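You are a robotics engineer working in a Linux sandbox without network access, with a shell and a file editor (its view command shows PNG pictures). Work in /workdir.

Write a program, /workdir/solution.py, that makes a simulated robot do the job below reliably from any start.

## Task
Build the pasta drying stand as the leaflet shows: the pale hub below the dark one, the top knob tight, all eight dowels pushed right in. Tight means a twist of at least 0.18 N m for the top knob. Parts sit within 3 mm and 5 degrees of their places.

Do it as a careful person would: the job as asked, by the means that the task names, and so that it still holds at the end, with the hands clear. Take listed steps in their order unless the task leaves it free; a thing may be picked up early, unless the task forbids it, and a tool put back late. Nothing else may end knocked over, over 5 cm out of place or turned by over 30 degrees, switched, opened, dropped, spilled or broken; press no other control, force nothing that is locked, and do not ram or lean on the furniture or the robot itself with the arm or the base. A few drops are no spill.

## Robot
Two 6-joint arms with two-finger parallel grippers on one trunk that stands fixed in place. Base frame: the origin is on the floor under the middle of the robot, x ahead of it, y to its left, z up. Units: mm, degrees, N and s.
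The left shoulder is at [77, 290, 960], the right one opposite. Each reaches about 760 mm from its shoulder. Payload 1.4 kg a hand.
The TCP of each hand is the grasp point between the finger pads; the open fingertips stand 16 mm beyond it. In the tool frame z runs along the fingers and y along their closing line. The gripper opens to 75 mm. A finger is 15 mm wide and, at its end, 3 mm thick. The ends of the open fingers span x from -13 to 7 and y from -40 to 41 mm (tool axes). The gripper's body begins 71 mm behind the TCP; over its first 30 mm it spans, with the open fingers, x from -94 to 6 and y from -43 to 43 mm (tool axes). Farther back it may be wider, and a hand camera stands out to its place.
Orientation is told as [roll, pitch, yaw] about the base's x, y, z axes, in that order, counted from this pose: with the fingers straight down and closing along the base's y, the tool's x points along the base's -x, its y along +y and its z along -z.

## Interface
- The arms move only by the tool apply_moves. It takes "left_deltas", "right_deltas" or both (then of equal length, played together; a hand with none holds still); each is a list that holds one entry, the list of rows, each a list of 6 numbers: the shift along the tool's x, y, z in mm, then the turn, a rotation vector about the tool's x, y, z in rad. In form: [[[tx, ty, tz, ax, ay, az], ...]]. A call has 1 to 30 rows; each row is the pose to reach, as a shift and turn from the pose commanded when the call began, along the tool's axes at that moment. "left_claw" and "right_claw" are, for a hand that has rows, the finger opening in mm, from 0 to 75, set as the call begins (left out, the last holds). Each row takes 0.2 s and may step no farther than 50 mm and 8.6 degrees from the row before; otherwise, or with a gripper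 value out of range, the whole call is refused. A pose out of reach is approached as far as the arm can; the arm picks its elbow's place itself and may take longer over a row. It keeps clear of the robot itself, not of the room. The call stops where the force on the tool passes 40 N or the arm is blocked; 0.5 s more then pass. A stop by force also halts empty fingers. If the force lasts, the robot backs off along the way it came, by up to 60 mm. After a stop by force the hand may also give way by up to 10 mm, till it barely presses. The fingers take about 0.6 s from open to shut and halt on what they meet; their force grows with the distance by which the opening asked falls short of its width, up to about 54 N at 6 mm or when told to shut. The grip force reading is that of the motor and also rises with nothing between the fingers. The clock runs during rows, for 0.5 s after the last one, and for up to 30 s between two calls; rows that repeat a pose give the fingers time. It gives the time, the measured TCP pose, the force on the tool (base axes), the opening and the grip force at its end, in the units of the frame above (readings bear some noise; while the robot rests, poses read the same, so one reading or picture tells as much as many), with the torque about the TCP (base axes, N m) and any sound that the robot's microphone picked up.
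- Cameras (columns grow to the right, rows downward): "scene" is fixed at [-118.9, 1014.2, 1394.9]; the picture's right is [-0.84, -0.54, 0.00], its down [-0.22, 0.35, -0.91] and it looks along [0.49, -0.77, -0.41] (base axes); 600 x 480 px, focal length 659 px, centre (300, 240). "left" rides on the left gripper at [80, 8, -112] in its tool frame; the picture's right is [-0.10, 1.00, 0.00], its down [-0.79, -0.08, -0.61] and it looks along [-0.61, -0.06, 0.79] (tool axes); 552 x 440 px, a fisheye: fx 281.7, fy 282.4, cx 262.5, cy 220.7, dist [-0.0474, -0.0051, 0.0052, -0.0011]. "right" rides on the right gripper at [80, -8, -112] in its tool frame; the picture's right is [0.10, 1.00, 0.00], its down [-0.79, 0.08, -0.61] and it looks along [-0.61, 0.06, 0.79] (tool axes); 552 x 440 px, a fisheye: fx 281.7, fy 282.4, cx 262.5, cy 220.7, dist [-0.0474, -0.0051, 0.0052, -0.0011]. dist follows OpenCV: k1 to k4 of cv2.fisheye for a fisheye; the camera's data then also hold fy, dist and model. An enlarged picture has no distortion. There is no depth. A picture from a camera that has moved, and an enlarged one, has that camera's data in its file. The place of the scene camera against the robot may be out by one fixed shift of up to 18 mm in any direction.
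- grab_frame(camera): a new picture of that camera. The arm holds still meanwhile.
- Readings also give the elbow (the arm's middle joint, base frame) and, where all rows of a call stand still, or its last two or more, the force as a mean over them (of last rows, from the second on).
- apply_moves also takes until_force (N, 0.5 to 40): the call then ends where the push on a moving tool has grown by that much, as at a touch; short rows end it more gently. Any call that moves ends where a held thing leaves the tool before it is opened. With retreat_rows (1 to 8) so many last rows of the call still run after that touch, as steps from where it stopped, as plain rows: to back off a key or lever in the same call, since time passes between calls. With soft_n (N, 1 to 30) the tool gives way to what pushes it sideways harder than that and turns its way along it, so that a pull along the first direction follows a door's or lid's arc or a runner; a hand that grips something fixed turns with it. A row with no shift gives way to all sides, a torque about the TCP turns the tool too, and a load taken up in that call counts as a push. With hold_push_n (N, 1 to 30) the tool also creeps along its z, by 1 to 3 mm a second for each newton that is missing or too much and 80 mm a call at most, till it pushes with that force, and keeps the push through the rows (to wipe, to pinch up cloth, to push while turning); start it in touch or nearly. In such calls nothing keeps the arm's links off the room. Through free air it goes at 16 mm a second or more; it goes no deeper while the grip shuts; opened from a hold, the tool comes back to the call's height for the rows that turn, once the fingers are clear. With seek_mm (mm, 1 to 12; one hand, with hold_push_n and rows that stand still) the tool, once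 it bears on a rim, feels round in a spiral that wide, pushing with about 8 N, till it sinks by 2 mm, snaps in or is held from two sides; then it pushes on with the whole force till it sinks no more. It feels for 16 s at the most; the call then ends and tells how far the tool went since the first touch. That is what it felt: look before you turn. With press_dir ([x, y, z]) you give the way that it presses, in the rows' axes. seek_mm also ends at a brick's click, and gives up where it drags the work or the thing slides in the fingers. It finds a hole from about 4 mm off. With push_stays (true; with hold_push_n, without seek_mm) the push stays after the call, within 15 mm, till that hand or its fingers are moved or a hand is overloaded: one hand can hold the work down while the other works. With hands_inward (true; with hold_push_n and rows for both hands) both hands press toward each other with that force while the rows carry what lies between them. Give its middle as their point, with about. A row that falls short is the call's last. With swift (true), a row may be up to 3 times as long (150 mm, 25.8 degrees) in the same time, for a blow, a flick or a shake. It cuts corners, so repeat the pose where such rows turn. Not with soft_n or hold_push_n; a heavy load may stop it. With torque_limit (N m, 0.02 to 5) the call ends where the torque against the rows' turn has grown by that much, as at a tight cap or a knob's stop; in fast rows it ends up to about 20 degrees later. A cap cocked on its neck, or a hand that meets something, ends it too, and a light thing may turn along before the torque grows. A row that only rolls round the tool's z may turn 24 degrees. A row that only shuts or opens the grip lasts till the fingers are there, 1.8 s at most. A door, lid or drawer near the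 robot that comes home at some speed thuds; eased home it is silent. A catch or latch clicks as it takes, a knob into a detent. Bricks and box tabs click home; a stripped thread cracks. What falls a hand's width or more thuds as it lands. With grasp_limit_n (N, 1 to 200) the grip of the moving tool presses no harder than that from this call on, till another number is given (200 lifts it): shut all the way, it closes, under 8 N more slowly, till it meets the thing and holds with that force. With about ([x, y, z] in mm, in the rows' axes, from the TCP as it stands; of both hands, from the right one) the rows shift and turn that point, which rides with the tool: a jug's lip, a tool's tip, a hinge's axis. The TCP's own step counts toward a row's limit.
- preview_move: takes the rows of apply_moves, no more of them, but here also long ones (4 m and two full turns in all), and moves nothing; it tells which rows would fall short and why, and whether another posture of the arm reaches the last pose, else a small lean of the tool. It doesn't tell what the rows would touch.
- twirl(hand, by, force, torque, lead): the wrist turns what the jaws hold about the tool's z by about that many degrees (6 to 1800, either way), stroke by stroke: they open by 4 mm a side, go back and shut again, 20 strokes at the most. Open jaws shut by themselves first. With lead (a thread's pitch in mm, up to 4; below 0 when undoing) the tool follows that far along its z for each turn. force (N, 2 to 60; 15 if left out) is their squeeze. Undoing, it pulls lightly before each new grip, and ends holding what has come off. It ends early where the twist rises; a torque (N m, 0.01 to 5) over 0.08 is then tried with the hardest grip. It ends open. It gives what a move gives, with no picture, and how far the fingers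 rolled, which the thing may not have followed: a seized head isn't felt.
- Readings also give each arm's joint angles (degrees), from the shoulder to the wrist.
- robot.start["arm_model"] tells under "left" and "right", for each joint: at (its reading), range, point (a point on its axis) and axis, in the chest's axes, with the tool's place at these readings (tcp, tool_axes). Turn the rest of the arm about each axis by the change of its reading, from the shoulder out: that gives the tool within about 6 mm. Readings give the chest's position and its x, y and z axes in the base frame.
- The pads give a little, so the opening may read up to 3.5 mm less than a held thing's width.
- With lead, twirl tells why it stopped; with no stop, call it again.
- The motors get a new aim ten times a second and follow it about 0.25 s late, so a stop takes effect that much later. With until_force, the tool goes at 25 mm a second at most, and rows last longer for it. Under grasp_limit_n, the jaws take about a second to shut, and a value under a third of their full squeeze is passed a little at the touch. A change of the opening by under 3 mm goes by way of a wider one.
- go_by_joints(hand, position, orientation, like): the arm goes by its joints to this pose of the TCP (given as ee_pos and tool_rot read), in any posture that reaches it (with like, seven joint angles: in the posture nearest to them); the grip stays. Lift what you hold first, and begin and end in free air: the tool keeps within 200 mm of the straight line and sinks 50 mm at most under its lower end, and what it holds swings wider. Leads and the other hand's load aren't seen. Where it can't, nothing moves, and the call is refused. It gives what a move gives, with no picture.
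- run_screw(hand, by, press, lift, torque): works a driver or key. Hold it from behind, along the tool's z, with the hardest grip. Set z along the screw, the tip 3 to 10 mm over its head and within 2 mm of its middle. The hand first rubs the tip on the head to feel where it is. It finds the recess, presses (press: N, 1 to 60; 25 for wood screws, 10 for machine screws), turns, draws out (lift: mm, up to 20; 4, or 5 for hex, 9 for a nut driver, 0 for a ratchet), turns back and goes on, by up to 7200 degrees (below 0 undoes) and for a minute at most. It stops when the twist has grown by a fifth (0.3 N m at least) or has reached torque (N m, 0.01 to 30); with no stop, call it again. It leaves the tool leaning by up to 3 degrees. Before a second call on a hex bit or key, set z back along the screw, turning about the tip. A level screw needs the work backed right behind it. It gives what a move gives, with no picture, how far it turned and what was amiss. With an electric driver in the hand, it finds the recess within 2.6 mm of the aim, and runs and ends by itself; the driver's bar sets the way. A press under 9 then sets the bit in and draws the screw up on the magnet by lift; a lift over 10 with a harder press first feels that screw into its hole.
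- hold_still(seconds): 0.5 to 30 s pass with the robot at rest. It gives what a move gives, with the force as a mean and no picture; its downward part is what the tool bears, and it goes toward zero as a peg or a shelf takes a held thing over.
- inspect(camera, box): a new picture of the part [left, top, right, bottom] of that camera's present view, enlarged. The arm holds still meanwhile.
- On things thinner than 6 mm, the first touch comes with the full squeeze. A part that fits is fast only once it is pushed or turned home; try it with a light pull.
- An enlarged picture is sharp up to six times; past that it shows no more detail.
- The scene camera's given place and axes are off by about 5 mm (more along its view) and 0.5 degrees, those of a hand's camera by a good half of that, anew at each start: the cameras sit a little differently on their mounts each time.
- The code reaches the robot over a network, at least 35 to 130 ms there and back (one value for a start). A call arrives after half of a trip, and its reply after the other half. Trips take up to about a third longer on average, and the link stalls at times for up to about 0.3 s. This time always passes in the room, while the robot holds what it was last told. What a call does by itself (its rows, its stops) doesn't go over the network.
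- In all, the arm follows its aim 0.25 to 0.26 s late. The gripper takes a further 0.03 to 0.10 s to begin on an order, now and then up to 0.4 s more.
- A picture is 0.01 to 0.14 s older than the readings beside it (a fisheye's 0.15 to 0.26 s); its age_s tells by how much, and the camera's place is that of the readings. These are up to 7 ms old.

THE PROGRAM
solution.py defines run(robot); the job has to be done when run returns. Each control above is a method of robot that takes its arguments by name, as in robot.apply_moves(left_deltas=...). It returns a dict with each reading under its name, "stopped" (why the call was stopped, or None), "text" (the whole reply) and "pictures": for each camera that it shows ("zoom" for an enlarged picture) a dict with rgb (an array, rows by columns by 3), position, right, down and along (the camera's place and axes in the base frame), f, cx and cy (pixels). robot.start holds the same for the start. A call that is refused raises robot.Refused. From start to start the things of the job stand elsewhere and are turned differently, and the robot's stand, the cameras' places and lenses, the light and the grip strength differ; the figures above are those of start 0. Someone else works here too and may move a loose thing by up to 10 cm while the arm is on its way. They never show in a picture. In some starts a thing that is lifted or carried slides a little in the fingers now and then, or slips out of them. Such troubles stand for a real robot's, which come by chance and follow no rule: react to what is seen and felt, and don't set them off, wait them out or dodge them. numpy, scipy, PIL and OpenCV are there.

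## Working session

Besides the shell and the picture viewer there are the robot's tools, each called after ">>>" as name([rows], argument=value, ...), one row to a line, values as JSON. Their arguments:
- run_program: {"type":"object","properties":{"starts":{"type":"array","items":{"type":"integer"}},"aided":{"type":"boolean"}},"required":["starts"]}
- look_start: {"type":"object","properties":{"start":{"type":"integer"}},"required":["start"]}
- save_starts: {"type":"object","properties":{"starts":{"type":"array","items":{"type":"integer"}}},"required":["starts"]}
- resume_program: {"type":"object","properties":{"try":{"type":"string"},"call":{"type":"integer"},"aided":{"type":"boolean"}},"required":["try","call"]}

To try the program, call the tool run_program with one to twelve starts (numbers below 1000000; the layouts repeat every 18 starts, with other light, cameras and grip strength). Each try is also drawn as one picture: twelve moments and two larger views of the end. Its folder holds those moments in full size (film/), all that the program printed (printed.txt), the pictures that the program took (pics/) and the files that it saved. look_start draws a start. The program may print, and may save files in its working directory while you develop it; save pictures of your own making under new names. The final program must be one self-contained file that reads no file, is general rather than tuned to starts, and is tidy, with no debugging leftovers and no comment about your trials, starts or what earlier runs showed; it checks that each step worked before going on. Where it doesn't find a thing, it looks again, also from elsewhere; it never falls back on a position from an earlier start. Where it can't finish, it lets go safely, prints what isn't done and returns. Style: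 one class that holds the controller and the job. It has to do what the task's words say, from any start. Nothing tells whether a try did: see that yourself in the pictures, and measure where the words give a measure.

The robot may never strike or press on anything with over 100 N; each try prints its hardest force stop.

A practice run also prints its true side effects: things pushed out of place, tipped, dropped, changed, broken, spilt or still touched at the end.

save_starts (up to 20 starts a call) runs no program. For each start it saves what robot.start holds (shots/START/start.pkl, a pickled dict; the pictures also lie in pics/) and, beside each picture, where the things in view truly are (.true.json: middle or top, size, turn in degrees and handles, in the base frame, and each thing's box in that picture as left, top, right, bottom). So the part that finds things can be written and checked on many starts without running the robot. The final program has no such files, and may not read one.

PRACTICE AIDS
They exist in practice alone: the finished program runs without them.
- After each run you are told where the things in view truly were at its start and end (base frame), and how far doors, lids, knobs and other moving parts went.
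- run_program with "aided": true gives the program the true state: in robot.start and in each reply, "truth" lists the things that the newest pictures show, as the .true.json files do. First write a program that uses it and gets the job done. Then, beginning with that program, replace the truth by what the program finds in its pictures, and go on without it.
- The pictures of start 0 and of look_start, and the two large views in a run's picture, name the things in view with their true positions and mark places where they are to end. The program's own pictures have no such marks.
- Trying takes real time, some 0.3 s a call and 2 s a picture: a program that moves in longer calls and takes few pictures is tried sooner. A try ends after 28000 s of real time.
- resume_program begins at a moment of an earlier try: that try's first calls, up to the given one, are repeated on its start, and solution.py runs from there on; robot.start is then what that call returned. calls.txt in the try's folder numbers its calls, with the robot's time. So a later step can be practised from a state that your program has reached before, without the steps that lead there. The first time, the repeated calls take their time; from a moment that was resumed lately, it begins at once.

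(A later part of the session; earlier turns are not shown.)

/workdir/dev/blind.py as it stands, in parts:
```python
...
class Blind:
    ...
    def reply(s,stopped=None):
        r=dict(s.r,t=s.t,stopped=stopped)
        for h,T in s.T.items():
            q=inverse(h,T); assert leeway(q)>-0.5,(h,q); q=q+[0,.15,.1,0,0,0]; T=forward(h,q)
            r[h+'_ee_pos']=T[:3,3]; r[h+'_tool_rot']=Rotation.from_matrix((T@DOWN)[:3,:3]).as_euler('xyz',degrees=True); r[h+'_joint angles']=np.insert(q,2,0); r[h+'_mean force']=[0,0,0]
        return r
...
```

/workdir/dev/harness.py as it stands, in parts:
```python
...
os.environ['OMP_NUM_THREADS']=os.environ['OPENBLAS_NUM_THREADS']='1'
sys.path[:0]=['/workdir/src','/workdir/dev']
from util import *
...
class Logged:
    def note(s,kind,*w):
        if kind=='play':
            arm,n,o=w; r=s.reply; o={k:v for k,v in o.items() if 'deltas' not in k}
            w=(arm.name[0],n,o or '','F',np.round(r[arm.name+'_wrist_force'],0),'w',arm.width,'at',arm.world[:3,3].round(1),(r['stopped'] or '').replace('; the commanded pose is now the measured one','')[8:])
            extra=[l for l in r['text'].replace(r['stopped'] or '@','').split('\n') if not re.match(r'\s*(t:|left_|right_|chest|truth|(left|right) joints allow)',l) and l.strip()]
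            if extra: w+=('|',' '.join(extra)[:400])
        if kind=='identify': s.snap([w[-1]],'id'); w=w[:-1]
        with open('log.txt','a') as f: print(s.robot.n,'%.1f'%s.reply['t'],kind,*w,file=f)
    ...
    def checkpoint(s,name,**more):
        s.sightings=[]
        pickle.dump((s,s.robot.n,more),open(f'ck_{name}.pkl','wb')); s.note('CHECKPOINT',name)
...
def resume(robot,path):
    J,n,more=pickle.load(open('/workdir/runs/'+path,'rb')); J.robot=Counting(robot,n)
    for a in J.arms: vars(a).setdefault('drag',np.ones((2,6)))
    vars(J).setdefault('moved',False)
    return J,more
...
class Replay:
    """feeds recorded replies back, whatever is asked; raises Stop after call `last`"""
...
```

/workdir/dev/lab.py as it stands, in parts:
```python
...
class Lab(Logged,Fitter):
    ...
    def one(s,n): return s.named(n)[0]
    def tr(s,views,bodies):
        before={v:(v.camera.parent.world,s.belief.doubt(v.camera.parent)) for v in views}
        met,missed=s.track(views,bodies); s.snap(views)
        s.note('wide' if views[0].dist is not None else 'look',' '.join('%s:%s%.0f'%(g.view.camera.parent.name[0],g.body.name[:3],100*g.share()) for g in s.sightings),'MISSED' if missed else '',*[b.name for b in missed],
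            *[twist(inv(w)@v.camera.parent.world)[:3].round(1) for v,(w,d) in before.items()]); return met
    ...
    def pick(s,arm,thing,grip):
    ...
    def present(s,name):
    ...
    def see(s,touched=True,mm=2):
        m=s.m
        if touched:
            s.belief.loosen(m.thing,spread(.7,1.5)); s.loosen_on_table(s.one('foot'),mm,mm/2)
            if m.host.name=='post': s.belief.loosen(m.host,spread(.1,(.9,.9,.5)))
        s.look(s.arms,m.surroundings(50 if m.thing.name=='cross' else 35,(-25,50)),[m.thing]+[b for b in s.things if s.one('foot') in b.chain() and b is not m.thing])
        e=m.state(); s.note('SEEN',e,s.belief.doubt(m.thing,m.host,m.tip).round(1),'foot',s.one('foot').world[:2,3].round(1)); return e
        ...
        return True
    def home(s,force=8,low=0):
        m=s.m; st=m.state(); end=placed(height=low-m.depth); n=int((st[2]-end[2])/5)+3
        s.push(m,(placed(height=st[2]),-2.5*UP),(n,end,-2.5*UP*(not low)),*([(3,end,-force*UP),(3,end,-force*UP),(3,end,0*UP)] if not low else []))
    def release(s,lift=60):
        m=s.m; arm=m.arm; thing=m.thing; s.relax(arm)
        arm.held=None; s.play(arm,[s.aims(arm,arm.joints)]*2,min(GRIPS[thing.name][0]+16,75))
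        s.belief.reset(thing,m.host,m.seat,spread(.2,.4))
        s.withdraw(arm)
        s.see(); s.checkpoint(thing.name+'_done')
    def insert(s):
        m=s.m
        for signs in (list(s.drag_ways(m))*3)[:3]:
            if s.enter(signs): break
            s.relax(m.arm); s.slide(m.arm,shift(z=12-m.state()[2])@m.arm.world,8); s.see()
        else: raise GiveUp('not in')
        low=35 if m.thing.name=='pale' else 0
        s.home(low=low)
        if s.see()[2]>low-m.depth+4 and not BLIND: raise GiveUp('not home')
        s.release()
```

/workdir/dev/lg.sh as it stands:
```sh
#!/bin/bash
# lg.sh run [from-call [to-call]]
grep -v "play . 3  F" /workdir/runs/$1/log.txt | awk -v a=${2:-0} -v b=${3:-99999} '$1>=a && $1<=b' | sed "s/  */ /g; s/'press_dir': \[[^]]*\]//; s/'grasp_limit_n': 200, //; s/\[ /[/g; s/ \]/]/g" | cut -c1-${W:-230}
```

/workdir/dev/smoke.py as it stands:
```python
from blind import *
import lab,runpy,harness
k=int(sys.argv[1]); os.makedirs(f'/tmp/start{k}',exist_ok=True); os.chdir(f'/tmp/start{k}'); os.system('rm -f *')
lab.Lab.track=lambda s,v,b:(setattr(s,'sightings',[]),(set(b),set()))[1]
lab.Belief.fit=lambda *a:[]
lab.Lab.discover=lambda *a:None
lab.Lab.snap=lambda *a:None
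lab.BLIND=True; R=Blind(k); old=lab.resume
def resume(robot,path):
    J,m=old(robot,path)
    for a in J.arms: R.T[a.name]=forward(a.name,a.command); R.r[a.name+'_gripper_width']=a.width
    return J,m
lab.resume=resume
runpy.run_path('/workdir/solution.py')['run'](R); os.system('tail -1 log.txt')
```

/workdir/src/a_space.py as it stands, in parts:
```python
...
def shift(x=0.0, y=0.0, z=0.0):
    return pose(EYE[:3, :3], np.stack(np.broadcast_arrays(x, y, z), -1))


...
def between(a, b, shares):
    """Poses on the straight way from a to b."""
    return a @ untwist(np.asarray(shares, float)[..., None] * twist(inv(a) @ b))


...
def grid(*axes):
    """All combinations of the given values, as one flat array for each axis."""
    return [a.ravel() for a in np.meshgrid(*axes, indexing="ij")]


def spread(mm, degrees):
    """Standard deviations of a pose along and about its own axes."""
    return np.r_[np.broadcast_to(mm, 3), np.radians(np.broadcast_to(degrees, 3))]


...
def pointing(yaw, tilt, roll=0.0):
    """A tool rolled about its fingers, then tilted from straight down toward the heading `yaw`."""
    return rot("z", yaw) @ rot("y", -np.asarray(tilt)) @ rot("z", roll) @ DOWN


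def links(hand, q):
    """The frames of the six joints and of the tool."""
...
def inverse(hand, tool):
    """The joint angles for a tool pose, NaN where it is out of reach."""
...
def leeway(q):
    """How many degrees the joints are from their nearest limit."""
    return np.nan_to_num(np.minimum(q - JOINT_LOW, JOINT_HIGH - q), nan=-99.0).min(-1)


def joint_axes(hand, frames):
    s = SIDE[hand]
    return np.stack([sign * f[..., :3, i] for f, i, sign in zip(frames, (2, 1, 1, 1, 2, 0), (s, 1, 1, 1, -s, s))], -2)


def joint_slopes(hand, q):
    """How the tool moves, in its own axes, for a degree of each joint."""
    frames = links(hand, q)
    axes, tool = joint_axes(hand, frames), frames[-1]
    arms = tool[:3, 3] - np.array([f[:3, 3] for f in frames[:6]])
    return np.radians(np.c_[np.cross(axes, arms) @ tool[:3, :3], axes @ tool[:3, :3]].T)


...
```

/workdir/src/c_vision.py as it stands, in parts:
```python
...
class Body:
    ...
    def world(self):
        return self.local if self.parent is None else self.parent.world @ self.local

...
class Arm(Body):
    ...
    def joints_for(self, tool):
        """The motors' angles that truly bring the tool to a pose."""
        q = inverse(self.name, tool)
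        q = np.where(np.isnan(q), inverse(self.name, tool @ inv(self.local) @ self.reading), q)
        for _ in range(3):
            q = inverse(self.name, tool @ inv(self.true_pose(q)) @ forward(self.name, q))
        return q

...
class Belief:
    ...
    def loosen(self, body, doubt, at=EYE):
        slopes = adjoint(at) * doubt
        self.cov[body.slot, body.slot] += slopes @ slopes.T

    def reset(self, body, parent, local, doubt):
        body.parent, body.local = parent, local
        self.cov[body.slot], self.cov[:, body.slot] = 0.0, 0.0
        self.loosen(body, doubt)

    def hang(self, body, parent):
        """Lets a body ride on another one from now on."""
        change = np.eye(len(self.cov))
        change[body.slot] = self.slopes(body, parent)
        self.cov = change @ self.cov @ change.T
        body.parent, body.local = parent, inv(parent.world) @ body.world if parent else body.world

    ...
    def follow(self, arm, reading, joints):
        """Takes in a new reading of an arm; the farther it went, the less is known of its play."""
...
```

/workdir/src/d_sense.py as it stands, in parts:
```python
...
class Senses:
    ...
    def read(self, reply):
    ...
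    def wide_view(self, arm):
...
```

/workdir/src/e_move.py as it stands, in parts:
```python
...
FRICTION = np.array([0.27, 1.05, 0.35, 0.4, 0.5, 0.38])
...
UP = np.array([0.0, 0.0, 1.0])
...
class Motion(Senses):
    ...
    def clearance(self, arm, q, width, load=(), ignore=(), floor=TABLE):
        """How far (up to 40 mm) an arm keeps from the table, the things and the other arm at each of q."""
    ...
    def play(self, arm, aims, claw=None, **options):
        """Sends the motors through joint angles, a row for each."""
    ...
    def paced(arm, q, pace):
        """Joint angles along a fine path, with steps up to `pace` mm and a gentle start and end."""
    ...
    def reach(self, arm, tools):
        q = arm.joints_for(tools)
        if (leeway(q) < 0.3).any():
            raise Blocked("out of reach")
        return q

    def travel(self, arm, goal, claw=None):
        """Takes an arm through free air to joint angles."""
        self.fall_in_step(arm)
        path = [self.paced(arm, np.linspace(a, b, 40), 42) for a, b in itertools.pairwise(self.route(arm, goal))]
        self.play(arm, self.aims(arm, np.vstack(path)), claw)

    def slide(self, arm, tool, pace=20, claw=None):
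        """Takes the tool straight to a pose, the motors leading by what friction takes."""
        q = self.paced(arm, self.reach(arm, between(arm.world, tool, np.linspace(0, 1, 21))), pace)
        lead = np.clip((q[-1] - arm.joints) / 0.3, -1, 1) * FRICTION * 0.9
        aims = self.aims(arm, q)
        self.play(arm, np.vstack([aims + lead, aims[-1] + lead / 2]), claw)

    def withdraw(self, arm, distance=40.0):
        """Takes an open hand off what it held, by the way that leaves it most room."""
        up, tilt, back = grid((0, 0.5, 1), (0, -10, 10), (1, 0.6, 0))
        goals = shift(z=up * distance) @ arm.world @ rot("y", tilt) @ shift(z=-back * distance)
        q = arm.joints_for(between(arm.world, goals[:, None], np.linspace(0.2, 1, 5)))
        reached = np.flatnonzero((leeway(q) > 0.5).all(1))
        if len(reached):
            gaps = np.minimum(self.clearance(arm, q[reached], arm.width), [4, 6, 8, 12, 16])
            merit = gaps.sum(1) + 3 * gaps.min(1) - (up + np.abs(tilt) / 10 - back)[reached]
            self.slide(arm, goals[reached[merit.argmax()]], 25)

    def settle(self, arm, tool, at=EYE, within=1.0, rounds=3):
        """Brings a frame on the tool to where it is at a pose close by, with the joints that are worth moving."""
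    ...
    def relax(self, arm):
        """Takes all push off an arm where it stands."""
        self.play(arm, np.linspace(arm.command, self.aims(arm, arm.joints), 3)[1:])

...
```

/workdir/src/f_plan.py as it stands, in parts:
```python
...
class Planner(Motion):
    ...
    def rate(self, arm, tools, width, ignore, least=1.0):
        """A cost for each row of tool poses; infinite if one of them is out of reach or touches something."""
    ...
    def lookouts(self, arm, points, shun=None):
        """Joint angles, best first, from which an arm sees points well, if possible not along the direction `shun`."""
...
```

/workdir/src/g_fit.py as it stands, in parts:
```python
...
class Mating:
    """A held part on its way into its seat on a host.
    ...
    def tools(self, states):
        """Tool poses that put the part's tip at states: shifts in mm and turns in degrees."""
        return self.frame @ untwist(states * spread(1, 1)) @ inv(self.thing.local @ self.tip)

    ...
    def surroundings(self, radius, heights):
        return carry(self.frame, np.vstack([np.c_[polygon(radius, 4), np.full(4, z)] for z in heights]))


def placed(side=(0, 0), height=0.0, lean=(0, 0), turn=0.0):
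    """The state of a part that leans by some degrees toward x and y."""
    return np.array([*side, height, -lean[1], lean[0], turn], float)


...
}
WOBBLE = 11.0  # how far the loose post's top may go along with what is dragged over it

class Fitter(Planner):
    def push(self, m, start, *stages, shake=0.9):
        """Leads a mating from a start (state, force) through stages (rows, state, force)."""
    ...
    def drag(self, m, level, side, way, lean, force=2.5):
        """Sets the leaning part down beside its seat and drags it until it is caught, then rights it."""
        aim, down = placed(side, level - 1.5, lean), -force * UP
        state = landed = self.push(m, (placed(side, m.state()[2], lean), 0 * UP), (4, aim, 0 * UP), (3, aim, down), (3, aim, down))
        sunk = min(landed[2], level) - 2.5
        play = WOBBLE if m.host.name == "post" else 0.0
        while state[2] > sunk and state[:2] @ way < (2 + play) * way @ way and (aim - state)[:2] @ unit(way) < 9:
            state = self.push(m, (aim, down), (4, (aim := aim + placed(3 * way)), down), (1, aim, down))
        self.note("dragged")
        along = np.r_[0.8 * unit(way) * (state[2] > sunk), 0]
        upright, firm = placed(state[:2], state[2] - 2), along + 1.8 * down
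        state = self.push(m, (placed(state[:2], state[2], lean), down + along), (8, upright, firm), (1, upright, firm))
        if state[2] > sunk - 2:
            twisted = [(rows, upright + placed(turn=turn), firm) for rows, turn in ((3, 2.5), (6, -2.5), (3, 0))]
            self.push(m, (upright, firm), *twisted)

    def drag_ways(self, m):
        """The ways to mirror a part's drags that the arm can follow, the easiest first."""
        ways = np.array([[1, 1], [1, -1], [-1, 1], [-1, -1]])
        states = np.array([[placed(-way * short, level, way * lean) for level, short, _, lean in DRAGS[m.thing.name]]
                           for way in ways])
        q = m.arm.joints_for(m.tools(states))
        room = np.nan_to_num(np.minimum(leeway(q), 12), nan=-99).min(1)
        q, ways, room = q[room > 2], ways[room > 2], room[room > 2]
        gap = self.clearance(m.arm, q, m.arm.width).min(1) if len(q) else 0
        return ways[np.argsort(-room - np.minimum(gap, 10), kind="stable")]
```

```bash
cd /workdir; python3 - <<'E'
p='/workdir/src/g_fit.py'; s=open(p).read()
s=s.replace("WOBBLE = 11.0","WOBBLE = 20.0")
s=s.replace('''        upright, firm = placed(state[:2], state[2] - 2), along + 1.8 * down
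''','''        upright, firm = placed(state[:2] * (not play or state[2] > sunk), state[2] - 2), along + 1.8 * down
''')
s=s.replace('''    def drag_ways(''','''    def sink(self, m, end):
        """Leads an entered part along its way in until it has come to a height."""
        state, down = m.state(), -2.5 * UP
        for _ in range(4):
            if state[2] < end + 5:
                break
            goal = placed(height=end + 3)
            state = self.push(m, (placed(height=state[2]), down), (int((state[2] - end) / 7) + 3, goal, down), (2, goal, down))

    def drag_ways(''')
open(p,'w').write(s)
p='/workdir/dev/lab.py'; s=open(p).read()
a=s.index("    def home("); b=s.index("    def release(")
s=s[:a]+'''    def home(s,force=8,low=0):
        m=s.m; end=placed(height=low-m.depth)
        if m.host.name=='post': s.belief.reset(m.host,m.host.parent,s.upright(m.host),spread(.2,.8))
        s.sink(m,end[2])
        if not low: s.push(m,(end,-2.5*UP),(3,end,-force*UP),(2,end,-force*UP),(3,end,0*UP))
    def upright(s,b): return shift(z=15)@rot('z',np.degrees(np.arctan2(b.local[1,0],b.local[0,0])))
'''+s[b:]
s=s.replace("low-m.depth+4 and","low-m.depth+(12 if low else 4) and")
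open(p,'w').write(s)
E
cat > solution.py <<'E'
import sys; sys.path.insert(0,'/workdir/dev')
from lab import *
def run(robot):
    J,_=resume(robot,'023_start3/ck_pale.pkl')
    try:
        J.insert()
        for n in ('spacer','dark','disc'): J.present(n); J.insert()
    except (GiveUp,Blocked) as e: print(repr(e))
E
```

```text
(no output)
```

>>> resume_program(try="023_start3", call=221, aided=true)

```text
start 3: the program ran to its end; ended at 562 s after 211 calls; force stops 0; side effects: none; picture: runs/025_start3/film.png
truly, at the start (base frame, mm): drilled foot bar middle [442.0, 62.0, 755.0], turned 168.0 degrees; cross bar middle [540.0, 191.0, 755.0], turned -178.0 degrees; post middle [527.0, -168.0, 753.0], turned -85.0 degrees; lifting rod middle [498.0, -385.0, 818.0], turned -143.0 degrees; pale hub middle [360.0, -260.0, 754.0], turned 176.0 degrees; dowel middle [416.0, 400.0, 757.0], turned 175.0 degrees; dowel middle [458.0, 396.0, 757.0], turned 175.0 degrees; dowel middle [499.0, 392.0, 757.0], turned 175.0 degrees; dowel middle [541.0, 388.0, 757.0], turned 175.0 degrees; dark hub middle [460.0, -286.0, 754.0], turned -110.0 degrees; dowel middle [583.0, 384.0, 757.0], turned 175.0 degrees; dowel middle [625.0, 380.0, 757.0], turned 175.0 degrees; dowel middle [667.0, 376.0, 757.0], turned 175.0 degrees; dowel middle [709.0, 372.0, 757.0], turned 175.0 degrees; spacer middle [538.0, -57.0, 760.0], turned 47.0 degrees; cover disc middle [552.0, -274.0, 745.0], turned -120.0 degrees
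truly, at the end (base frame, mm): drilled foot bar middle [413.0, 62.0, 755.0], turned 167.0 degrees; cross bar middle [413.0, 62.0, 755.0], turned 77.0 degrees; post middle [413.0, 62.0, 894.0], turned -13.0 degrees; lifting rod middle [311.0, 85.0, 815.0], turned -58.0 degrees; pale hub middle [413.0, 62.0, 944.0], turned 168.0 degrees; dowel middle [416.0, 400.0, 757.0], turned 175.0 degrees; dowel middle [458.0, 396.0, 757.0], turned 175.0 degrees; dowel middle [499.0, 392.0, 757.0], turned 175.0 degrees; dowel middle [541.0, 388.0, 757.0], turned 175.0 degrees; dark hub middle [413.0, 62.0, 1012.0], turned -12.0 degrees; dowel middle [583.0, 384.0, 757.0], turned 175.0 degrees; dowel middle [625.0, 380.0, 757.0], turned 175.0 degrees; dowel middle [667.0, 376.0, 757.0], turned 175.0 degrees; dowel middle [708.0, 372.0, 757.0], turned 175.0 degrees; spacer middle [413.0, 62.0, 978.0], turned 78.0 degrees; cover disc middle [413.0, 62.0, 1031.0], turned -103.0 degrees
```

```bash
cd /workdir; W=130 dev/lg.sh 025_start3 141 | grep -v "play\|wide\|look [^M]*$"
```

```text
227 303.7 SEEN [-0.97 0.39 19.3 -0.05 -0.39 -0.07] [0.2 0.1 0.2 0.1 0.1 0.4] foot [414.2 62.1]
232 308.7 SEEN [-2.33 -4.06 7.95 5.21 -5.39 0.03] [0.2 0.2 0.7 0.2 0.2 0.4] foot [414.2 62.1]
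233 310.4 hover [-2.35 -2.67 3.35 5.84 -5.34 -0.03]
234 313.0 felt [-2.77 -3.59 -0.62 5.6 -5.44 0.04]
235 314.6 felt [-1.12 -3.53 -0.38 5.02 -5.16 0.33]
236 316.2 felt [0.48 0.89 -0.38 5.07 -5.23 -0.07]
237 317.9 felt [3.35 4.59 -0.31 4.94 -5.32 -0.16]
238 319.5 felt [6.26 6.6 -0.27 4.69 -5.4 -0.18]
239 321.1 felt [9.07 7.8 -0.09 4.67 -5.11 -0.29]
240 322.8 felt [11.49 10.92 -5.26 5.26 -5.5 -0.32]
240 322.8 dragged
241 325.2 felt [1.7 5.95 -15.52 1.71 -1.35 -0.04]
245 326.3 SEEN [-0.12 0.16 -15.47 2.82 -1.67 -0.15] [0.4 0.2 0.5 0.2 0.2 0.6] foot [413. 62.4]
245 326.3 DRAG True
246 330.4 felt [1.75 1.22 -70.12 0.83 -0.8 0.14]
250 331.5 SEEN [-0.37 -0.06 -70.6 1.53 -1.28 0.43] [0.6 0.5 0.4 0.3 0.3 0.8] foot [413.3 62.6]
257 337.3 look r:pal100 MISSED post [-0.1 0. 0.1] [-0.1 0.2 -0.]
257 337.3 SEEN [-0.28 -0.11 -104.85 0.31 -0.02 0.17] [0.5 0.4 0.3 0.5 0.5 0.8] foot [413.5 62.9]
257 337.3 CHECKPOINT pale_done
257 337.3 plan spacer right 1.8167132828860622
265 350.8 look r:spa65 MISSED finger- finger+ [0.2 -1.3 -0.2]
267 353.7 pick error [0.11 0.46 0.82 0.3 0.24 -0.07]
271 357.4 look r:spa92 MISSED finger- finger+ [0.1 -0. 0.]
271 357.4 held error [-0.09 0.05 0.83 0.24 -2.02 0.02] [0.66 0.19 0.22 0.43 0.78 2.55] 57.1
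277 368.9 SEEN [1.09 -0.07 38.96 -1.03 -1.48 0.31] [0.3 0.2 0.2 0.4 0.5 2.6] foot [413.2 62.8]
277 368.9 CHECKPOINT spacer
283 374.8 SEEN [-0.02 0.99 16.9 0.07 -0.14 0.03] [0.2 0.2 0.2 0.3 0.4 2.5] foot [413.2 62.8]
288 380.0 SEEN [-3.31 3.38 6.27 -5.23 -5.36 0.] [0.6 0.7 0.6 0.3 0.3 2.4] foot [413.1 62.8]
289 381.8 hover [-3.03 2.95 3.47 -5.45 -5.3 0.3]
290 384.4 felt [-5.1 2.07 -1.49 -5.63 -5.45 -0.06]
291 386.0 felt [-3.84 2.92 -1.93 -5.5 -5.18 -0.08]
292 387.6 felt [-2.09 -0.52 -1.88 -5.33 -5.01 -0.12]
293 389.3 felt [0.91 -3.14 -1.7 -5.3 -4.91 -0.21]
294 390.9 felt [4.77 -6.14 -1.21 -5.39 -4.98 -0.29]
295 392.5 felt [6.09 -8.14 -1.35 -5.22 -4.82 -0.33]
296 394.2 felt [7.72 -10.86 -6.39 -4.5 -4.09 -0.3]
296 394.2 dragged
297 396.7 felt [-7.97 1.97 -23.56 0.7 2.37 -0.29]
301 397.8 SEEN [-0.6 0.31 -22.7 1.12 2.8 -0.12] [0.3 0.3 0.4 0.5 0.4 2.5] foot [412.4 61.9]
301 397.8 DRAG True
302 401.8 felt [-1.01 0.58 -77.33 0.18 0.62 0.06]
303 404.1 felt [0.11 0.53 -76.62 0.08 0.12 0.14]
307 405.2 SEEN [-0.13 0.5 -76.57 0.16 0.1 0.28] [0.6 0.7 0.8 1. 0.8 2.9] foot [412.2 61.9]
314 411.4 SEEN [-0.27 0.24 -77.24 0.05 0.19 -0.1] [0.4 0.5 0.4 0.5 0.5 1.4] foot [412.6 61.9]
314 411.4 CHECKPOINT spacer_done
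314 411.4 plan dark right 1.4872409693036985
321 425.6 look r:dar88 MISSED finger- finger+ [0.2 0.1 0.3]
324 429.6 pick error [0.23 0.09 -0.6 -0.06 -0.16 -0.12]
328 434.4 held error [-0.64 0.2 0.3 -0.03 -0.03 -0.14] [0.29 0.35 0.21 0.3 0.26 0.54] 56.7
334 444.9 SEEN [-3.77 4.23 35.54 0.04 0.27 -0.63] [0.2 0.2 0.2 0.2 0.2 0.5] foot [412.9 61.8]
334 444.9 CHECKPOINT dark
339 449.7 look l:dar90 l:pal95 l:spa100 r:dar72 r:pal92 r:spa98 MISSED post [0. 0.1 0.1] [0.4 0.5 0.4]
339 449.7 SEEN [0.88 0.6 16.91 -0.15 0.18 0.07] [0.2 0.2 0.2 0.2 0.2 0.5] foot [412.9 61.8]
344 454.9 SEEN [-3. -3.05 6.46 5.07 -5.15 -0.31] [0.2 0.2 0.2 0.2 0.2 0.5] foot [413. 61.8]
346 458.0 hover [-2.44 -2.3 3.46 5.46 -5.16 -0.04]
347 460.6 felt [-2.92 -2.22 -1.04 5.21 -5.34 -0.02]
348 462.3 felt [-0.92 -1.2 -1.14 5.14 -5.58 0.12]
349 463.9 felt [0.37 1.39 -1.15 5.27 -5.58 0.28]
350 465.5 felt [3.99 4.66 -1.06 5.29 -5.47 0.11]
351 467.1 felt [5.44 7.78 -0.67 5.38 -5.41 0.3]
352 468.8 felt [6.56 9.09 -0.64 5.2 -5.26 -0.29]
353 470.4 felt [8.76 11.64 -7.18 5.39 -4.17 -0.47]
353 470.4 dragged
354 472.9 felt [-4.77 2.85 -18.57 1.55 1.04 -0.14]
359 474.0 look l:dar97 l:pal94 l:spa97 r:dar74 r:spa97 MISSED post [0. -0.1 0.4] [0. 0.1 0.1]
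359 474.0 SEEN [-0.4 0.68 -18.23 1.65 1.99 -0.43] [0.2 0.2 0.2 0.2 0.2 0.5] foot [412.1 58.3]
359 474.0 DRAG True
360 477.6 felt [-0.36 -0.51 -36.64 0.58 0.04 -0.1]
361 479.9 felt [0. -1.03 -36.37 -0.01 -0.36 -0.25]
365 481.0 look l:dar89 l:pal95 l:spa98 r:dar71 MISSED post [-0. -0. -0.] [0.1 -0.1 0.1]
365 481.0 SEEN [-0.05 0.28 -36.84 -0.04 0.1 -0.21] [0.7 0.6 0.6 0.4 0.4 0.6] foot [412. 58.8]
373 487.0 SEEN [-0.12 0.13 -37.1 0.01 0.26 -0.05] [0.2 0.2 0.2 0.2 0.2 0.5] foot [412.2 59.7]
373 487.0 CHECKPOINT dark_done
373 487.0 plan disc right 3.0504494127159254
377 497.8 look r:dis59 MISSED disc [0. 0. 0.]
385 506.1 pick error [0.31 1.5 -0.76 0.4 -0.02 -0.03]
390 510.4 held error [-0.26 0.32 0.4 0.46 -0.14 0.1] [0.71 0.35 0.36 0.36 0.37 1.95] 57.2
396 520.0 SEEN [-0.37 -2.27 38.13 -0.79 -1.44 0.27] [0.4 0.2 0.2 0.3 0.3 1.7] foot [411.8 59.5]
396 520.0 CHECKPOINT disc
400 524.0 SEEN [-1.59 0.67 16.54 0.26 0.22 0.07] [0.4 0.2 0.3 0.2 0.2 1.6] foot [411.9 59.6]
405 530.1 SEEN [-4.5 3.03 7.1 -5.27 -5.29 -0.17] [0.5 0.2 0.3 0.2 0.2 1.5] foot [411.9 59.7]
407 533.1 hover [-2.93 2.32 5.75 -5.11 -5.76 0.14]
408 535.7 felt [-2.81 3.04 -1.3 -5.55 -5.61 0.08]
409 537.4 felt [-3.66 2.32 -1.45 -5.28 -5.2 -0.11]
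410 539.0 felt [-0.03 -0.1 -1.12 -5.28 -5.21 -0.]
411 540.6 felt [1.28 -2.74 -1.12 -5.18 -5.04 -0.19]
412 542.2 felt [4.74 -5.69 -0.86 -5.28 -5.33 -0.23]
413 543.9 felt [5.51 -7.58 -0.9 -5.08 -4.88 -0.38]
414 545.5 felt [7.5 -8.92 -6.19 -4.44 -4.1 0.09]
414 545.5 dragged
415 548.4 felt [-1.71 -0.7 -8.78 -0.16 0.15 0.01]
420 549.5 look l:dis62 l:pal100 l:dar97 r:dis78 r:pal92 r:dar71 MISSED post [0. -0. 0.3] [-0. 0.2 -0.]
420 549.5 SEEN [0.58 -0.42 -9.39 -0.73 0.23 -0.1] [0.2 0.2 0.2 0.4 0.4 1.6] foot [411.9 60.3]
420 549.5 DRAG True
421 553.5 felt [1.63 -0.97 -8.54 -0.44 -0.26 0.03]
425 554.6 look l:dis78 l:pal100 l:dar96 l:spa89 r:dis75 r:pal94 r:dar71 MISSED post [0.1 0. 0.2] [0.3 -0.1 0.2]
425 554.6 SEEN [1.02 -0.53 -9.18 -0.97 -0.17 0.04] [0.2 0.2 0.2 0.4 0.4 1.7] foot [412.3 60.6]
432 560.5 look l:dis66 l:pal100 l:dar96 r:dis66 r:pal100 r:dar70 r:spa100 MISSED post [-0.1 -0.1 0.1] [0.1 0.4 0.3]
432 560.5 SEEN [0.55 0.4 -8.76 -1.31 0.87 -0.04] [0.2 0.2 0.2 0.3 0.4 1.3] foot [412.8 60.5]
432 560.5 CHECKPOINT disc_done
```

```bash
cd /workdir
python3 -c "
import cv2,numpy as np
a=cv2.imread('runs/025_start3/z432.jpg');b=cv2.imread('runs/025_start3/z377.jpg');c=cv2.imread('runs/025_start3/z321.jpg')
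f=lambda i:cv2.resize(i,(i.shape[1]*480//i.shape[0],480))
cv2.imwrite('v/a.png',np.hstack([f(a),f(b),f(c)]))"
cd dev; cat > t19.py <<'E'
from lab import *
for r in (280,330,380,430,480,530):
  row=[]
  for t in (15,20,25,30,35,40,45):
    psi=np.arange(-150,151,2.); T=shift(60+r,300,1059)@pointing(psi,t)@shift(z=-6)
    ok=psi[leeway(inverse('left',T))>3]; row.append('%4d..%3d'%(ok.min(),ok.max()) if len(ok) else '    -    ')
  print(r,*row)
E
python3 -W ignore t19.py
```

```text
280  -42.. 42  -54.. 54  -60.. 60  -62.. 62  -64.. 64  -64.. 64  -64.. 64
330  -34.. 34  -52.. 52  -58.. 58  -62.. 62  -66.. 66  -66.. 66  -68.. 68
380     -      -40.. 40  -52.. 52  -58.. 58  -62.. 62  -66.. 66  -66.. 66
430     -         -      -38.. 38  -50.. 50  -56.. 56  -60.. 60  -64.. 64
480     -         -         -      -30.. 30  -44.. 44  -52.. 52  -58.. 58
530     -         -         -         -         -      -30.. 30  -42.. 42
```

View /workdir/v/a.png

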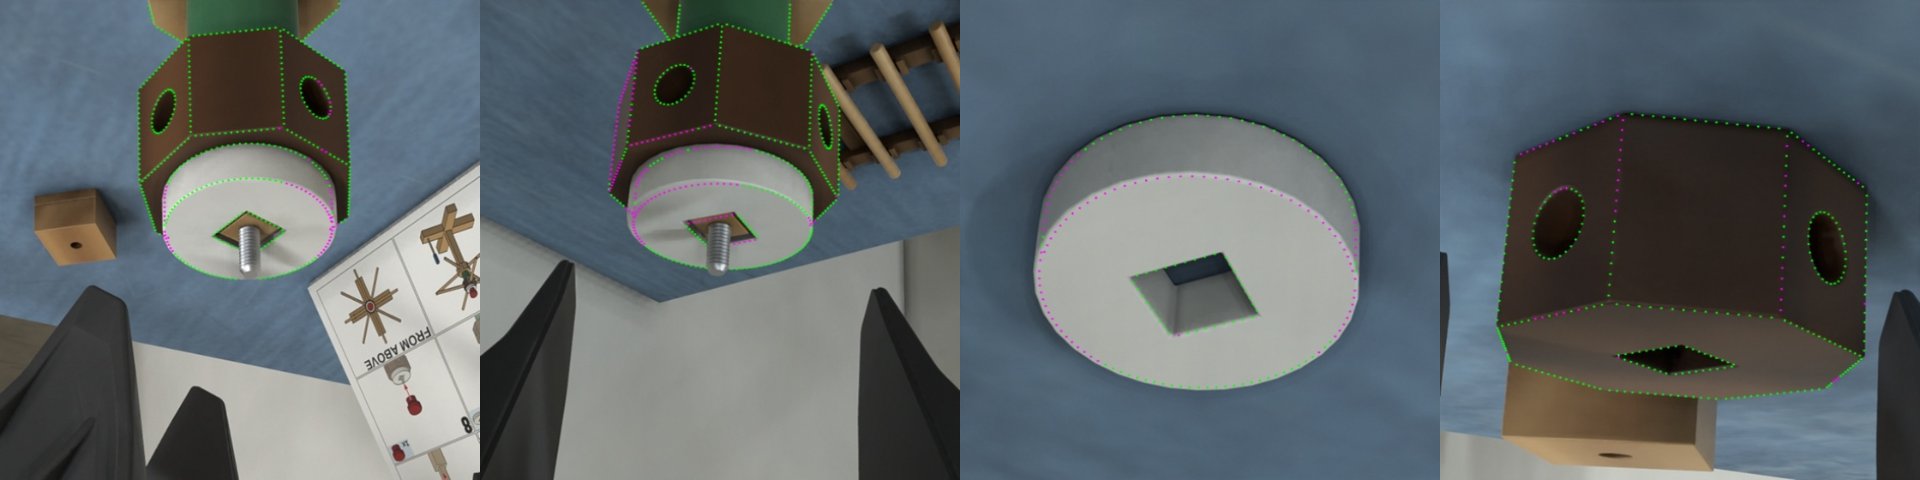

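```bash
cd /workdir; python3 - <<'E'
p='/workdir/src/e_move.py'; s=open(p).read()
a=s.index("    def slide("); b=s.index("    def withdraw(")
s=s[:a]+'''    def follow(self, arm, tools, pace=20, force=np.zeros(3), **options):
        """Takes the tool along a fine path, the motors leading by what friction takes."""
        q = self.paced(arm, self.reach(arm, tools), pace)
        lead = np.clip(np.diff(np.vstack([arm.joints, q]), axis=0) / 0.15, -1, 1) * FRICTION * 0.9
        aims = self.aims(arm, q, force)
        self.play(arm, np.vstack([aims + lead, aims[-1] + lead[-1] / 2]), **options)

    def slide(self, arm, tool, pace=20, **options):
        self.follow(arm, between(arm.world, tool, np.linspace(0, 1, 21)), pace, **options)

'''+s[b:]
open(p,'w').write(s)
E
cat > solution.py <<'E'
import sys; sys.path.insert(0,'/workdir/dev')
from lab import *
def run(robot):
    J,_=resume(robot,'025_start3/ck_disc_done.pkl'); s=J
    knob,post=s.one('knob'),s.one('post'); arm=s.right
    grip=shift(z=23)@pointing(0,35)@shift(z=-6)
    s.travel(s.left,s.left.rest)
    k=knob.world[:3,3]; s.belief.reset(knob,None,shift(*k)@rot('z',np.degrees(np.arctan2(k[1]+300,k[0]-60))),spread((2,2,.2),(.1,.1,.01)))
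    s.pick(arm,knob,grip)
    p=post.world[:3,3]; mid=np.degrees(np.arctan2(p[1]+300,p[0]-60)); pyaw=np.degrees(np.arctan2(post.world[1,0],post.world[0,0]))
    s.m=m=Mating(arm,knob,post,shift(z=266)@rot('z',mid+40-pyaw),shift(z=279.5),13.5)
    s.travel(arm,arm.joints_for(m.tools(placed(height=20))))
    pts=m.surroundings(20,(-8,5))
    s.travel(s.left,s.lookouts(s.left,pts,arm.camera.world[:3,3]-pts.mean(0))[0],75)
    s.see(False); s.slide(arm,m.tools(placed(height=6))); s.see(False); s.checkpoint('knob')
    s.settle(arm,m.tools(placed(height=4)),knob.local@m.tip,.8); s.see(False)
    s.push(m,(placed(height=m.state()[2]),0*UP),(4,placed(height=-1),0*UP),(3,placed(height=-2),-2.5*UP),(2,placed(height=-2),-2.5*UP)); s.see()
    for a in (0,-30,-60):
        z=m.state()[2]
        s.follow(arm,m.tools(np.array([placed(height=z,turn=t) for t in np.linspace(a,a-30,8)])),30,-2.5*UP); s.note('turned',m.state(),s.reply['right_wrist_torque'])
    s.see(); s.checkpoint('turned')
    s.relax(arm); st=m.state(); s.push(m,(st,0*UP),(4,st,2*UP),(2,st,2*UP)); s.see()
E
cd dev; python3 -W ignore smoke.py 3
```

```text
Traceback (most recent call last):
  File "/workdir/dev/smoke.py", line 14, in <module>
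    runpy.run_path('/workdir/solution.py')['run'](R); os.system('tail -1 log.txt')
    ~~~~~~~~~~~~~~~~~~~~~~~~~~~~~~~~~~~~~~~~~~~~~^^^
  File "/workdir/solution.py", line 12, in run
    s.travel(arm,arm.joints_for(m.tools(placed(height=20))))
    ~~~~~~~~^^^^^^^^^^^^^^^^^^^^^^^^^^^^^^^^^^^^^^^^^^^^^^^^
  File "/workdir/src/e_move.py", line 152, in travel
    path = [self.paced(arm, np.linspace(a, b, 40), 42) for a, b in itertools.pairwise(self.route(arm, goal))]
                                                                                      ~~~~~~~~~~^^^^^^^^^^^
  File "/workdir/src/e_move.py", line 68, in route
    if free(start, goal):
       ~~~~^^^^^^^^^^^^^
  File "/workdir/src/e_move.py", line 64, in free
    q = np.linspace(a, b, int(np.abs(b - a) @ LEVERS / 12) + 2)
                          ~~~^^^^^^^^^^^^^^^^^^^^^^^^^^^^^
ValueError: cannot convert float NaN to integer
```

>>> resume_program(try="025_start3", call=432, aided=true)

```text
start 3: the program crashed; ended at 583 s after 15 calls; force stops 0; side effects: tree knob is still touched; picture: runs/026_start3/film.png
truly, at the start (base frame, mm): drilled foot bar middle [442.0, 62.0, 755.0], turned 168.0 degrees; cross bar middle [540.0, 191.0, 755.0], turned -178.0 degrees; post middle [527.0, -168.0, 753.0], turned -85.0 degrees; lifting rod middle [498.0, -385.0, 818.0], turned -143.0 degrees; pale hub middle [360.0, -260.0, 754.0], turned 176.0 degrees; dowel middle [416.0, 400.0, 757.0], turned 175.0 degrees; dowel middle [458.0, 396.0, 757.0], turned 175.0 degrees; dowel middle [499.0, 392.0, 757.0], turned 175.0 degrees; dowel middle [541.0, 388.0, 757.0], turned 175.0 degrees; dark hub middle [460.0, -286.0, 754.0], turned -110.0 degrees; dowel middle [583.0, 384.0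, 757.0], turned 175.0 degrees; dowel middle [625.0, 380.0, 757.0], turned 175.0 degrees; dowel middle [667.0, 376.0, 757.0], turned 175.0 degrees; dowel middle [709.0, 372.0, 757.0], turned 175.0 degrees; spacer middle [538.0, -57.0, 760.0], turned 47.0 degrees; cover disc middle [552.0, -274.0, 745.0], turned -120.0 degrees
truly, at the end (base frame, mm): drilled foot bar middle [413.0, 62.0, 755.0], turned 167.0 degrees; cross bar middle [413.0, 62.0, 755.0], turned 77.0 degrees; post middle [413.0, 62.0, 894.0], turned -13.0 degrees; lifting rod middle [311.0, 85.0, 815.0], turned -58.0 degrees; pale hub middle [413.0, 62.0, 944.0], turned 168.0 degrees; dowel middle [541.0, 388.0, 757.0], turned 175.0 degrees; dark hub middle [413.0, 62.0, 1012.0], turned -12.0 degrees; dowel middle [583.0, 384.0, 757.0], turned 175.0 degrees; dowel middle [667.0, 376.0, 757.0], turned 175.0 degrees; dowel middle [708.0, 372.0, 757.0], turned 175.0 degrees; spacer middle [413.0, 62.0, 978.0], turned 78.0 degrees; cover disc middle [413.0, 62.0, 1031.0], turned -103.0 degrees; top knob middle [381.0, -371.0, 800.0], turned -16.0 degrees; rod block middle [497.0, -385.0, 755.0], turned -53.0 degrees; dowel rest middle [561.0, 386.0, 748.0], turned -95.0 degrees
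Traceback (most recent call last):
  File "solution.py", line 12, in run
    s.travel(arm,arm.joints_for(m.tools(placed(height=20))))
    ~~~~~~~~^^^^^^^^^^^^^^^^^^^^^^^^^^^^^^^^^^^^^^^^^^^^^^^^
  File "/workdir/src/e_move.py", line 152, in travel
    path = [self.paced(arm, np.linspace(a, b, 40), 42) for a, b in itertools.pairwise(self.route(arm, goal))]
                                                                                      ~~~~~~~~~~^^^^^^^^^^^
  File "/workdir/src/e_move.py", line 68, in route
    if free(start, goal):
       ~~~~^^^^^^^^^^^^^
  File "/workdir/src/e_move.py", line 64, in free
    q = np.linspace(a, b, int(np.abs(b - a) @ LEVERS / 12) + 2)
                          ~~~^^^^^^^^^^^^^^^^^^^^^^^^^^^^^
ValueError: cannot convert float NaN to integer
```

```bash
cd /workdir; W=150 dev/lg.sh 026_start3 141 | grep -v "wide"
```

```text
433 564.5 play l 12 F [3. 0. 2.] w 75.0 at [270. 371.6 989.7] 
434 569.9 play r 20 {'right_claw': 58.0} F [1. -0. -2.] w 58.2 at [377.1 -367.4 812.1] 
437 571.0 look r:kno95 [0. -0. 0.3]
438 573.1 play r 5 F [1. 0. 1.] w 58.2 at [378.4 -369.1 776.8] 
440 574.3 look r:kno80 [-0.7 0.3 0.]
443 578.1 pick error [-1.31 -0.6 -0.54 0.02 0.38 -0.04]
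444 579.6 play r 1 {'right_claw': 0.0} F [-1. 1. -0.] w 32.0 at [377.4 -370.2 769.2] 
445 581.4 play r 5 F [0. 0. -4.] w 32.0 at [378.2 -370. 813.9] 
447 582.5 look r:kno71 r:fin69 r:fin89 [-0.1 0.1 0.]
447 582.5 held error [-1.32 0.14 -0.63 0.08 -0.2 -0.08] [0.86 0.22 0.57 0.57 0.84 2.84] 56.7
```

```bash
cd /workdir; sed -i 's/pointing(0,35)/pointing(0,44)/; s/mid+40-pyaw/mid+25-pyaw/; s/for a in (0,-30,-60):/for a in (0,-30):/' solution.py; cd dev; python3 -W ignore smoke.py 3
```

```text
489 40.9 SEEN [ -0.17   0.46 -35.99  -0.18   0.63 -60.14] [8.5 8.4 3.1 3.7 3.7 4.3] foot [412.8  60.5]
```

>>> resume_program(try="025_start3", call=432, aided=true)

```text
start 3: the program ran to its end; ended at 615 s after 48 calls; force stops 0; side effects: tree knob is still touched; picture: runs/027_start3/film.png
truly, at the start (base frame, mm): drilled foot bar middle [442.0, 62.0, 755.0], turned 168.0 degrees; cross bar middle [540.0, 191.0, 755.0], turned -178.0 degrees; post middle [527.0, -168.0, 753.0], turned -85.0 degrees; lifting rod middle [498.0, -385.0, 818.0], turned -143.0 degrees; pale hub middle [360.0, -260.0, 754.0], turned 176.0 degrees; dowel middle [416.0, 400.0, 757.0], turned 175.0 degrees; dowel middle [458.0, 396.0, 757.0], turned 175.0 degrees; dowel middle [499.0, 392.0, 757.0], turned 175.0 degrees; dowel middle [541.0, 388.0, 757.0], turned 175.0 degrees; dark hub middle [460.0, -286.0, 754.0], turned -110.0 degrees; dowel middle [583.0, 384.0, 757.0], turned 175.0 degrees; dowel middle [625.0, 380.0, 757.0], turned 175.0 degrees; dowel middle [667.0, 376.0, 757.0], turned 175.0 degrees; dowel middle [709.0, 372.0, 757.0], turned 175.0 degrees; spacer middle [538.0, -57.0, 760.0], turned 47.0 degrees; cover disc middle [552.0, -274.0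, 745.0], turned -120.0 degrees
truly, at the end (base frame, mm): drilled foot bar middle [413.0, 62.0, 755.0], turned 167.0 degrees; cross bar middle [413.0, 62.0, 755.0], turned 77.0 degrees; post middle [413.0, 61.0, 895.0], turned -14.0 degrees; lifting rod middle [311.0, 86.0, 815.0], turned -58.0 degrees; pale hub middle [413.0, 61.0, 944.0], turned 166.0 degrees; dowel middle [416.0, 400.0, 757.0], turned 175.0 degrees; dowel middle [458.0, 396.0, 757.0], turned 175.0 degrees; dowel middle [499.0, 392.0, 757.0], turned 175.0 degrees; dowel middle [541.0, 388.0, 757.0], turned 175.0 degrees; dark hub middle [413.0, 61.0, 1012.0], turned -14.0 degrees; dowel middle [583.0, 384.0, 757.0], turned 175.0 degrees; dowel middle [625.0, 380.0, 757.0], turned 175.0 degrees; dowel middle [667.0, 376.0, 757.0], turned 175.0 degrees; dowel middle [708.0, 372.0, 757.0], turned 175.0 degrees; spacer middle [413.0, 61.0, 978.0], turned 76.0 degrees; cover disc middle [413.0, 61.0, 1031.0], turned -105.0 degrees
```

```bash
cd /workdir; W=150 dev/lg.sh 027_start3 447 | grep -v "wide"
```

```text
447 585.4 play r 20 F [-4. -3. -4.] w 31.9 at [411.1 55.6 1103.] 
448 588.2 play l 11 {'left_claw': 75.0} F [1. 1. -1.] w 74.8 at [332.8 140.6 1139.7] 
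452 589.3 look l:kno74 l:pal100 l:dar87 l:dis79 r:kno62 r:pal100 r:dar92 r:dis62 MISSED post [-0. -0.1 0.4] [0.2 -0.3 0.4]
452 589.3 SEEN [-2.19 -0.26 27.17 -0.39 -1.48 0.44] [0.3 0.3 0.2 0.4 0.5 2.9] foot [412.2 61.2]
456 592.7 look l:kno85 l:pos54 l:pal100 l:dar89 l:spa94 l:dis77 r:kno59 r:pos65 r:dar97 r:dis72 [0.1 -0.1 0.3] [0.5 0.1 0.7]
456 592.7 SEEN [-0.63 0.97 5.68 -0.03 0.08 0.31] [0.2 0.2 0.1 0.4 0.4 2.9] foot [412.1 61.2]
456 592.7 CHECKPOINT knob
462 598.1 look l:kno81 l:pal100 l:dar87 l:dis66 r:kno61 r:dar96 r:dis71 [-0.2 -0. 0.2] [-0.6 1.4 0.4]
462 598.1 SEEN [0.63 0.59 3.7 0.07 -0.16 0.27] [0.2 0.2 0.2 0.3 0.3 2.9] foot [412.1 61.2]
463 601.0 play r 9 F [2. 1. 4.] w 31.9 at [411.6 57.2 1073.3] 
463 601.0 felt [-0.75 0.36 -2.6 0.01 -0.07 -0.01]
467 602.1 look l:kno80 l:pal100 l:dar82 l:dis62 r:kno58 r:dar95 r:dis67 [-0. -0.1 0.1] [-0.4 0.4 -0.1]
467 602.1 SEEN [-0.48 1.34 -1.79 -0.4 -0.04 0.28] [0.3 0.3 0.2 0.6 0.5 3.2] foot [412.6 61.4]
468 605.4 play r 9 F [1. -0. 1.] w 31.9 at [410.2 58. 1068.3] 
468 605.4 turned [-1.22 1.52 -7.58 0.48 0.92 -29.27] [-0.01, -0.03, 0.16]
469 607.8 play r 9 F [0. 0. 2.] w 31.9 at [409.3 60.6 1068.] 
469 607.8 turned [0.09 1.88 -7.83 0.34 0.26 -59.21] [-0.02, 0.01, 0.08]
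474 608.9 look l:kno91 l:pal95 l:dar72 l:dis63 r:kno58 r:dar75 r:dis70 [-0.1 -0.1 0.3] [0. 0.1 0.1]
474 608.9 SEEN [0. 0.15 -7.94 -0.02 0. -57.72] [0.3 0.2 0.2 0.4 0.5 3.6] foot [412.1 59.]
474 608.9 CHECKPOINT turned
475 611.4 play r 2 F [-0. -1. -1.] w 31.9 at [410.8 57.9 1068.3] 
476 613.2 play r 6 F [-1. -2. -5.] w 31.9 at [411. 57.3 1068.9] 
476 613.2 felt [-0.55 -0.91 -6.7 -0.11 -0.34 -57.87]
480 614.3 look l:kno93 l:pal95 l:dar72 l:dis58 r:kno58 r:dar65 r:dis72 [0.1 0. 0.3] [0.8 0.5 0.2]
480 614.3 SEEN [0.11 -0. -7.92 -0.29 -0.1 -57.45] [0.3 0.3 0.2 0.5 0.6 3.9] foot [412.1 59.6]
```

```bash
cd /workdir; cat > solution.py <<'E'
import sys; sys.path.insert(0,'/workdir/dev')
from lab import *
def torque(s,arm):
    tau=STIFFNESS*np.radians(arm.command-s.aims(arm,arm.joints)); ax=joint_axes(arm.name,links(arm.name,arm.joints))
    J=joint_slopes(arm.name,arm.joints)*(180/np.pi)*np.r_[[1e-3]*3,[1]*3][:,None]
    w=np.linalg.solve(J.T,tau); R=arm.world[:3,:3]
    return (R@w[:3]).round(1),(R@w[3:]).round(2),tau.round(2)
def run(robot):
    J,_=resume(robot,'027_start3/ck_turned.pkl'); s=J; m=s.m
    knob,post=s.one('knob'),s.one('post'); arm=s.right; L=s.left
    s.relax(arm); arm.held=None; s.play(arm,[s.aims(arm,arm.joints)]*2,50); grip=inv(knob.local); s.belief.hang(knob,post)
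    h,t,z=grid((0,90,180,270),range(45,91,15),(50,70,90,110))
    tools=post.world@shift(z=z)@pointing(h,t)@shift(z=-4)
    cost=s.rate(L,tools[:,None]@shift(z=np.array([0,-20,-45])),56,(post,)); i=cost.argmin(); s.note('hold',h[i],t[i],z[i],cost[i])
    s.travel(L,L.joints_for(tools[i]@shift(z=-45)),56); s.tr([s.wide_view(L)],s.things)
    tool=post.world@shift(z=z[i])@pointing(h[i],t[i])@shift(z=-4)
    s.slide(L,tool); s.settle(L,tool,within=2,rounds=2); s.grip(L,0); s.checkpoint('held')
    p=post.world[:3,3]; mid=np.degrees(np.arctan2(p[1]+300,p[0]-60))
    def arc(a,b,dz=0): return shift(*knob.world[:3,3]+[0,0,dz])@rot('z',np.linspace(a,b,20)+mid)@shift(z=23)@pointing(0,44)@shift(z=-6)
    now=np.degrees(np.arctan2(arm.world[1,2],arm.world[0,2]))-mid
    for k in range(30):
        s.follow(arm,arc(now,40),40,claw=50); s.grip(arm,0,12)
        s.follow(arm,arc(40,-40),40); now=-40
        T=torque(s,arm); s.note('stroke',k,*T,s.reply['right_wrist_torque'],s.reply['left_wrist_torque'],s.reply['right_gripper_force'])
        s.relax(arm); s.grip(arm,50)
        if k%3==0 or T[1][2]<-.2:
            s.belief.loosen(knob,spread((.1,.1,1),(.2,.2,0.01))); s.see(); s.checkpoint('s%d'%k)
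        if T[1][2]<-.25: break
E
cd dev; python3 -W ignore smoke.py 3; grep "hold\|stroke 1 " /tmp/start3/log.txt
```

```text
476 2.0 hold 270 75 110 1.6266219734012561Traceback (most recent call last):
  File "/workdir/dev/smoke.py", line 14, in <module>
    runpy.run_path('/workdir/solution.py')['run'](R); os.system('tail -1 log.txt')
    ~~~~~~~~~~~~~~~~~~~~~~~~~~~~~~~~~~~~~~~~~~~~~^^^
  File "/workdir/solution.py", line 15, in run
    s.travel(L,L.joints_for(tools[i]@shift(z=-45)),56); s.tr([s.wide_view(L)],s.things)
    ~~~~~~~~^^^^^^^^^^^^^^^^^^^^^^^^^^^^^^^^^^^^^^^^^^
  File "/workdir/src/e_move.py", line 152, in travel
    path = [self.paced(arm, np.linspace(a, b, 40), 42) for a, b in itertools.pairwise(self.route(arm, goal))]
                                                                                      ~~~~~~~~~~^^^^^^^^^^^
  File "/workdir/src/e_move.py", line 90, in route
    raise Blocked("no free way")
e_move.Blocked: no free way
```

```bash
cd /workdir/dev; cat > t20.py <<'E'
from lab import *
s,_=resume(Replay('027_start3'),'027_start3/ck_turned.pkl'); post=s.one('post'); L=s.left
goal=L.joints_for(post.world@shift(z=110)@pointing(270,75)@shift(z=-49)); print(L.joints,goal)
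print(s.clearance(L,np.linspace(L.joints,goal,20),75).round(0)); print(s.clearance(L,np.linspace(L.rest,goal,20),75).round(0));print(s.clearance(L,np.linspace(L.rest,L.joints,20),75).round(0))
print(post.world, s.one('rod').world[:3,3])
E
python3 -W ignore t20.py
```

```text
[ 25.18 -26.25 103.57  44.02  86.05  27.38] [ 52.28   5.69 157.42 -56.72 126.58  11.22]
[ 10. -11. -21. -18. -18. -18. -25. -27. -17. -17. -15. -11.  -1.  -7.  -9.  -5.   3.  12.  19.  17.]
[40. 40. 40. 40. 40. 40. 40. 40. 40. 40. 40. 40. 27.  7.  2. -4. -0.  0.  8. 17.]
[40. 40. 40. 40. 40. 40. 40. 40. 40. 40. 40. 40. 40. 40. 40. 40. 36. 21. 10. 10.]
[[  0.25  -0.97   0.   412.31]
 [  0.97   0.25  -0.    59.14]
 [  0.     0.01   1.   769.63]
 [  0.     0.     0.     1.  ]] [310.25  82.3  817.36]
```

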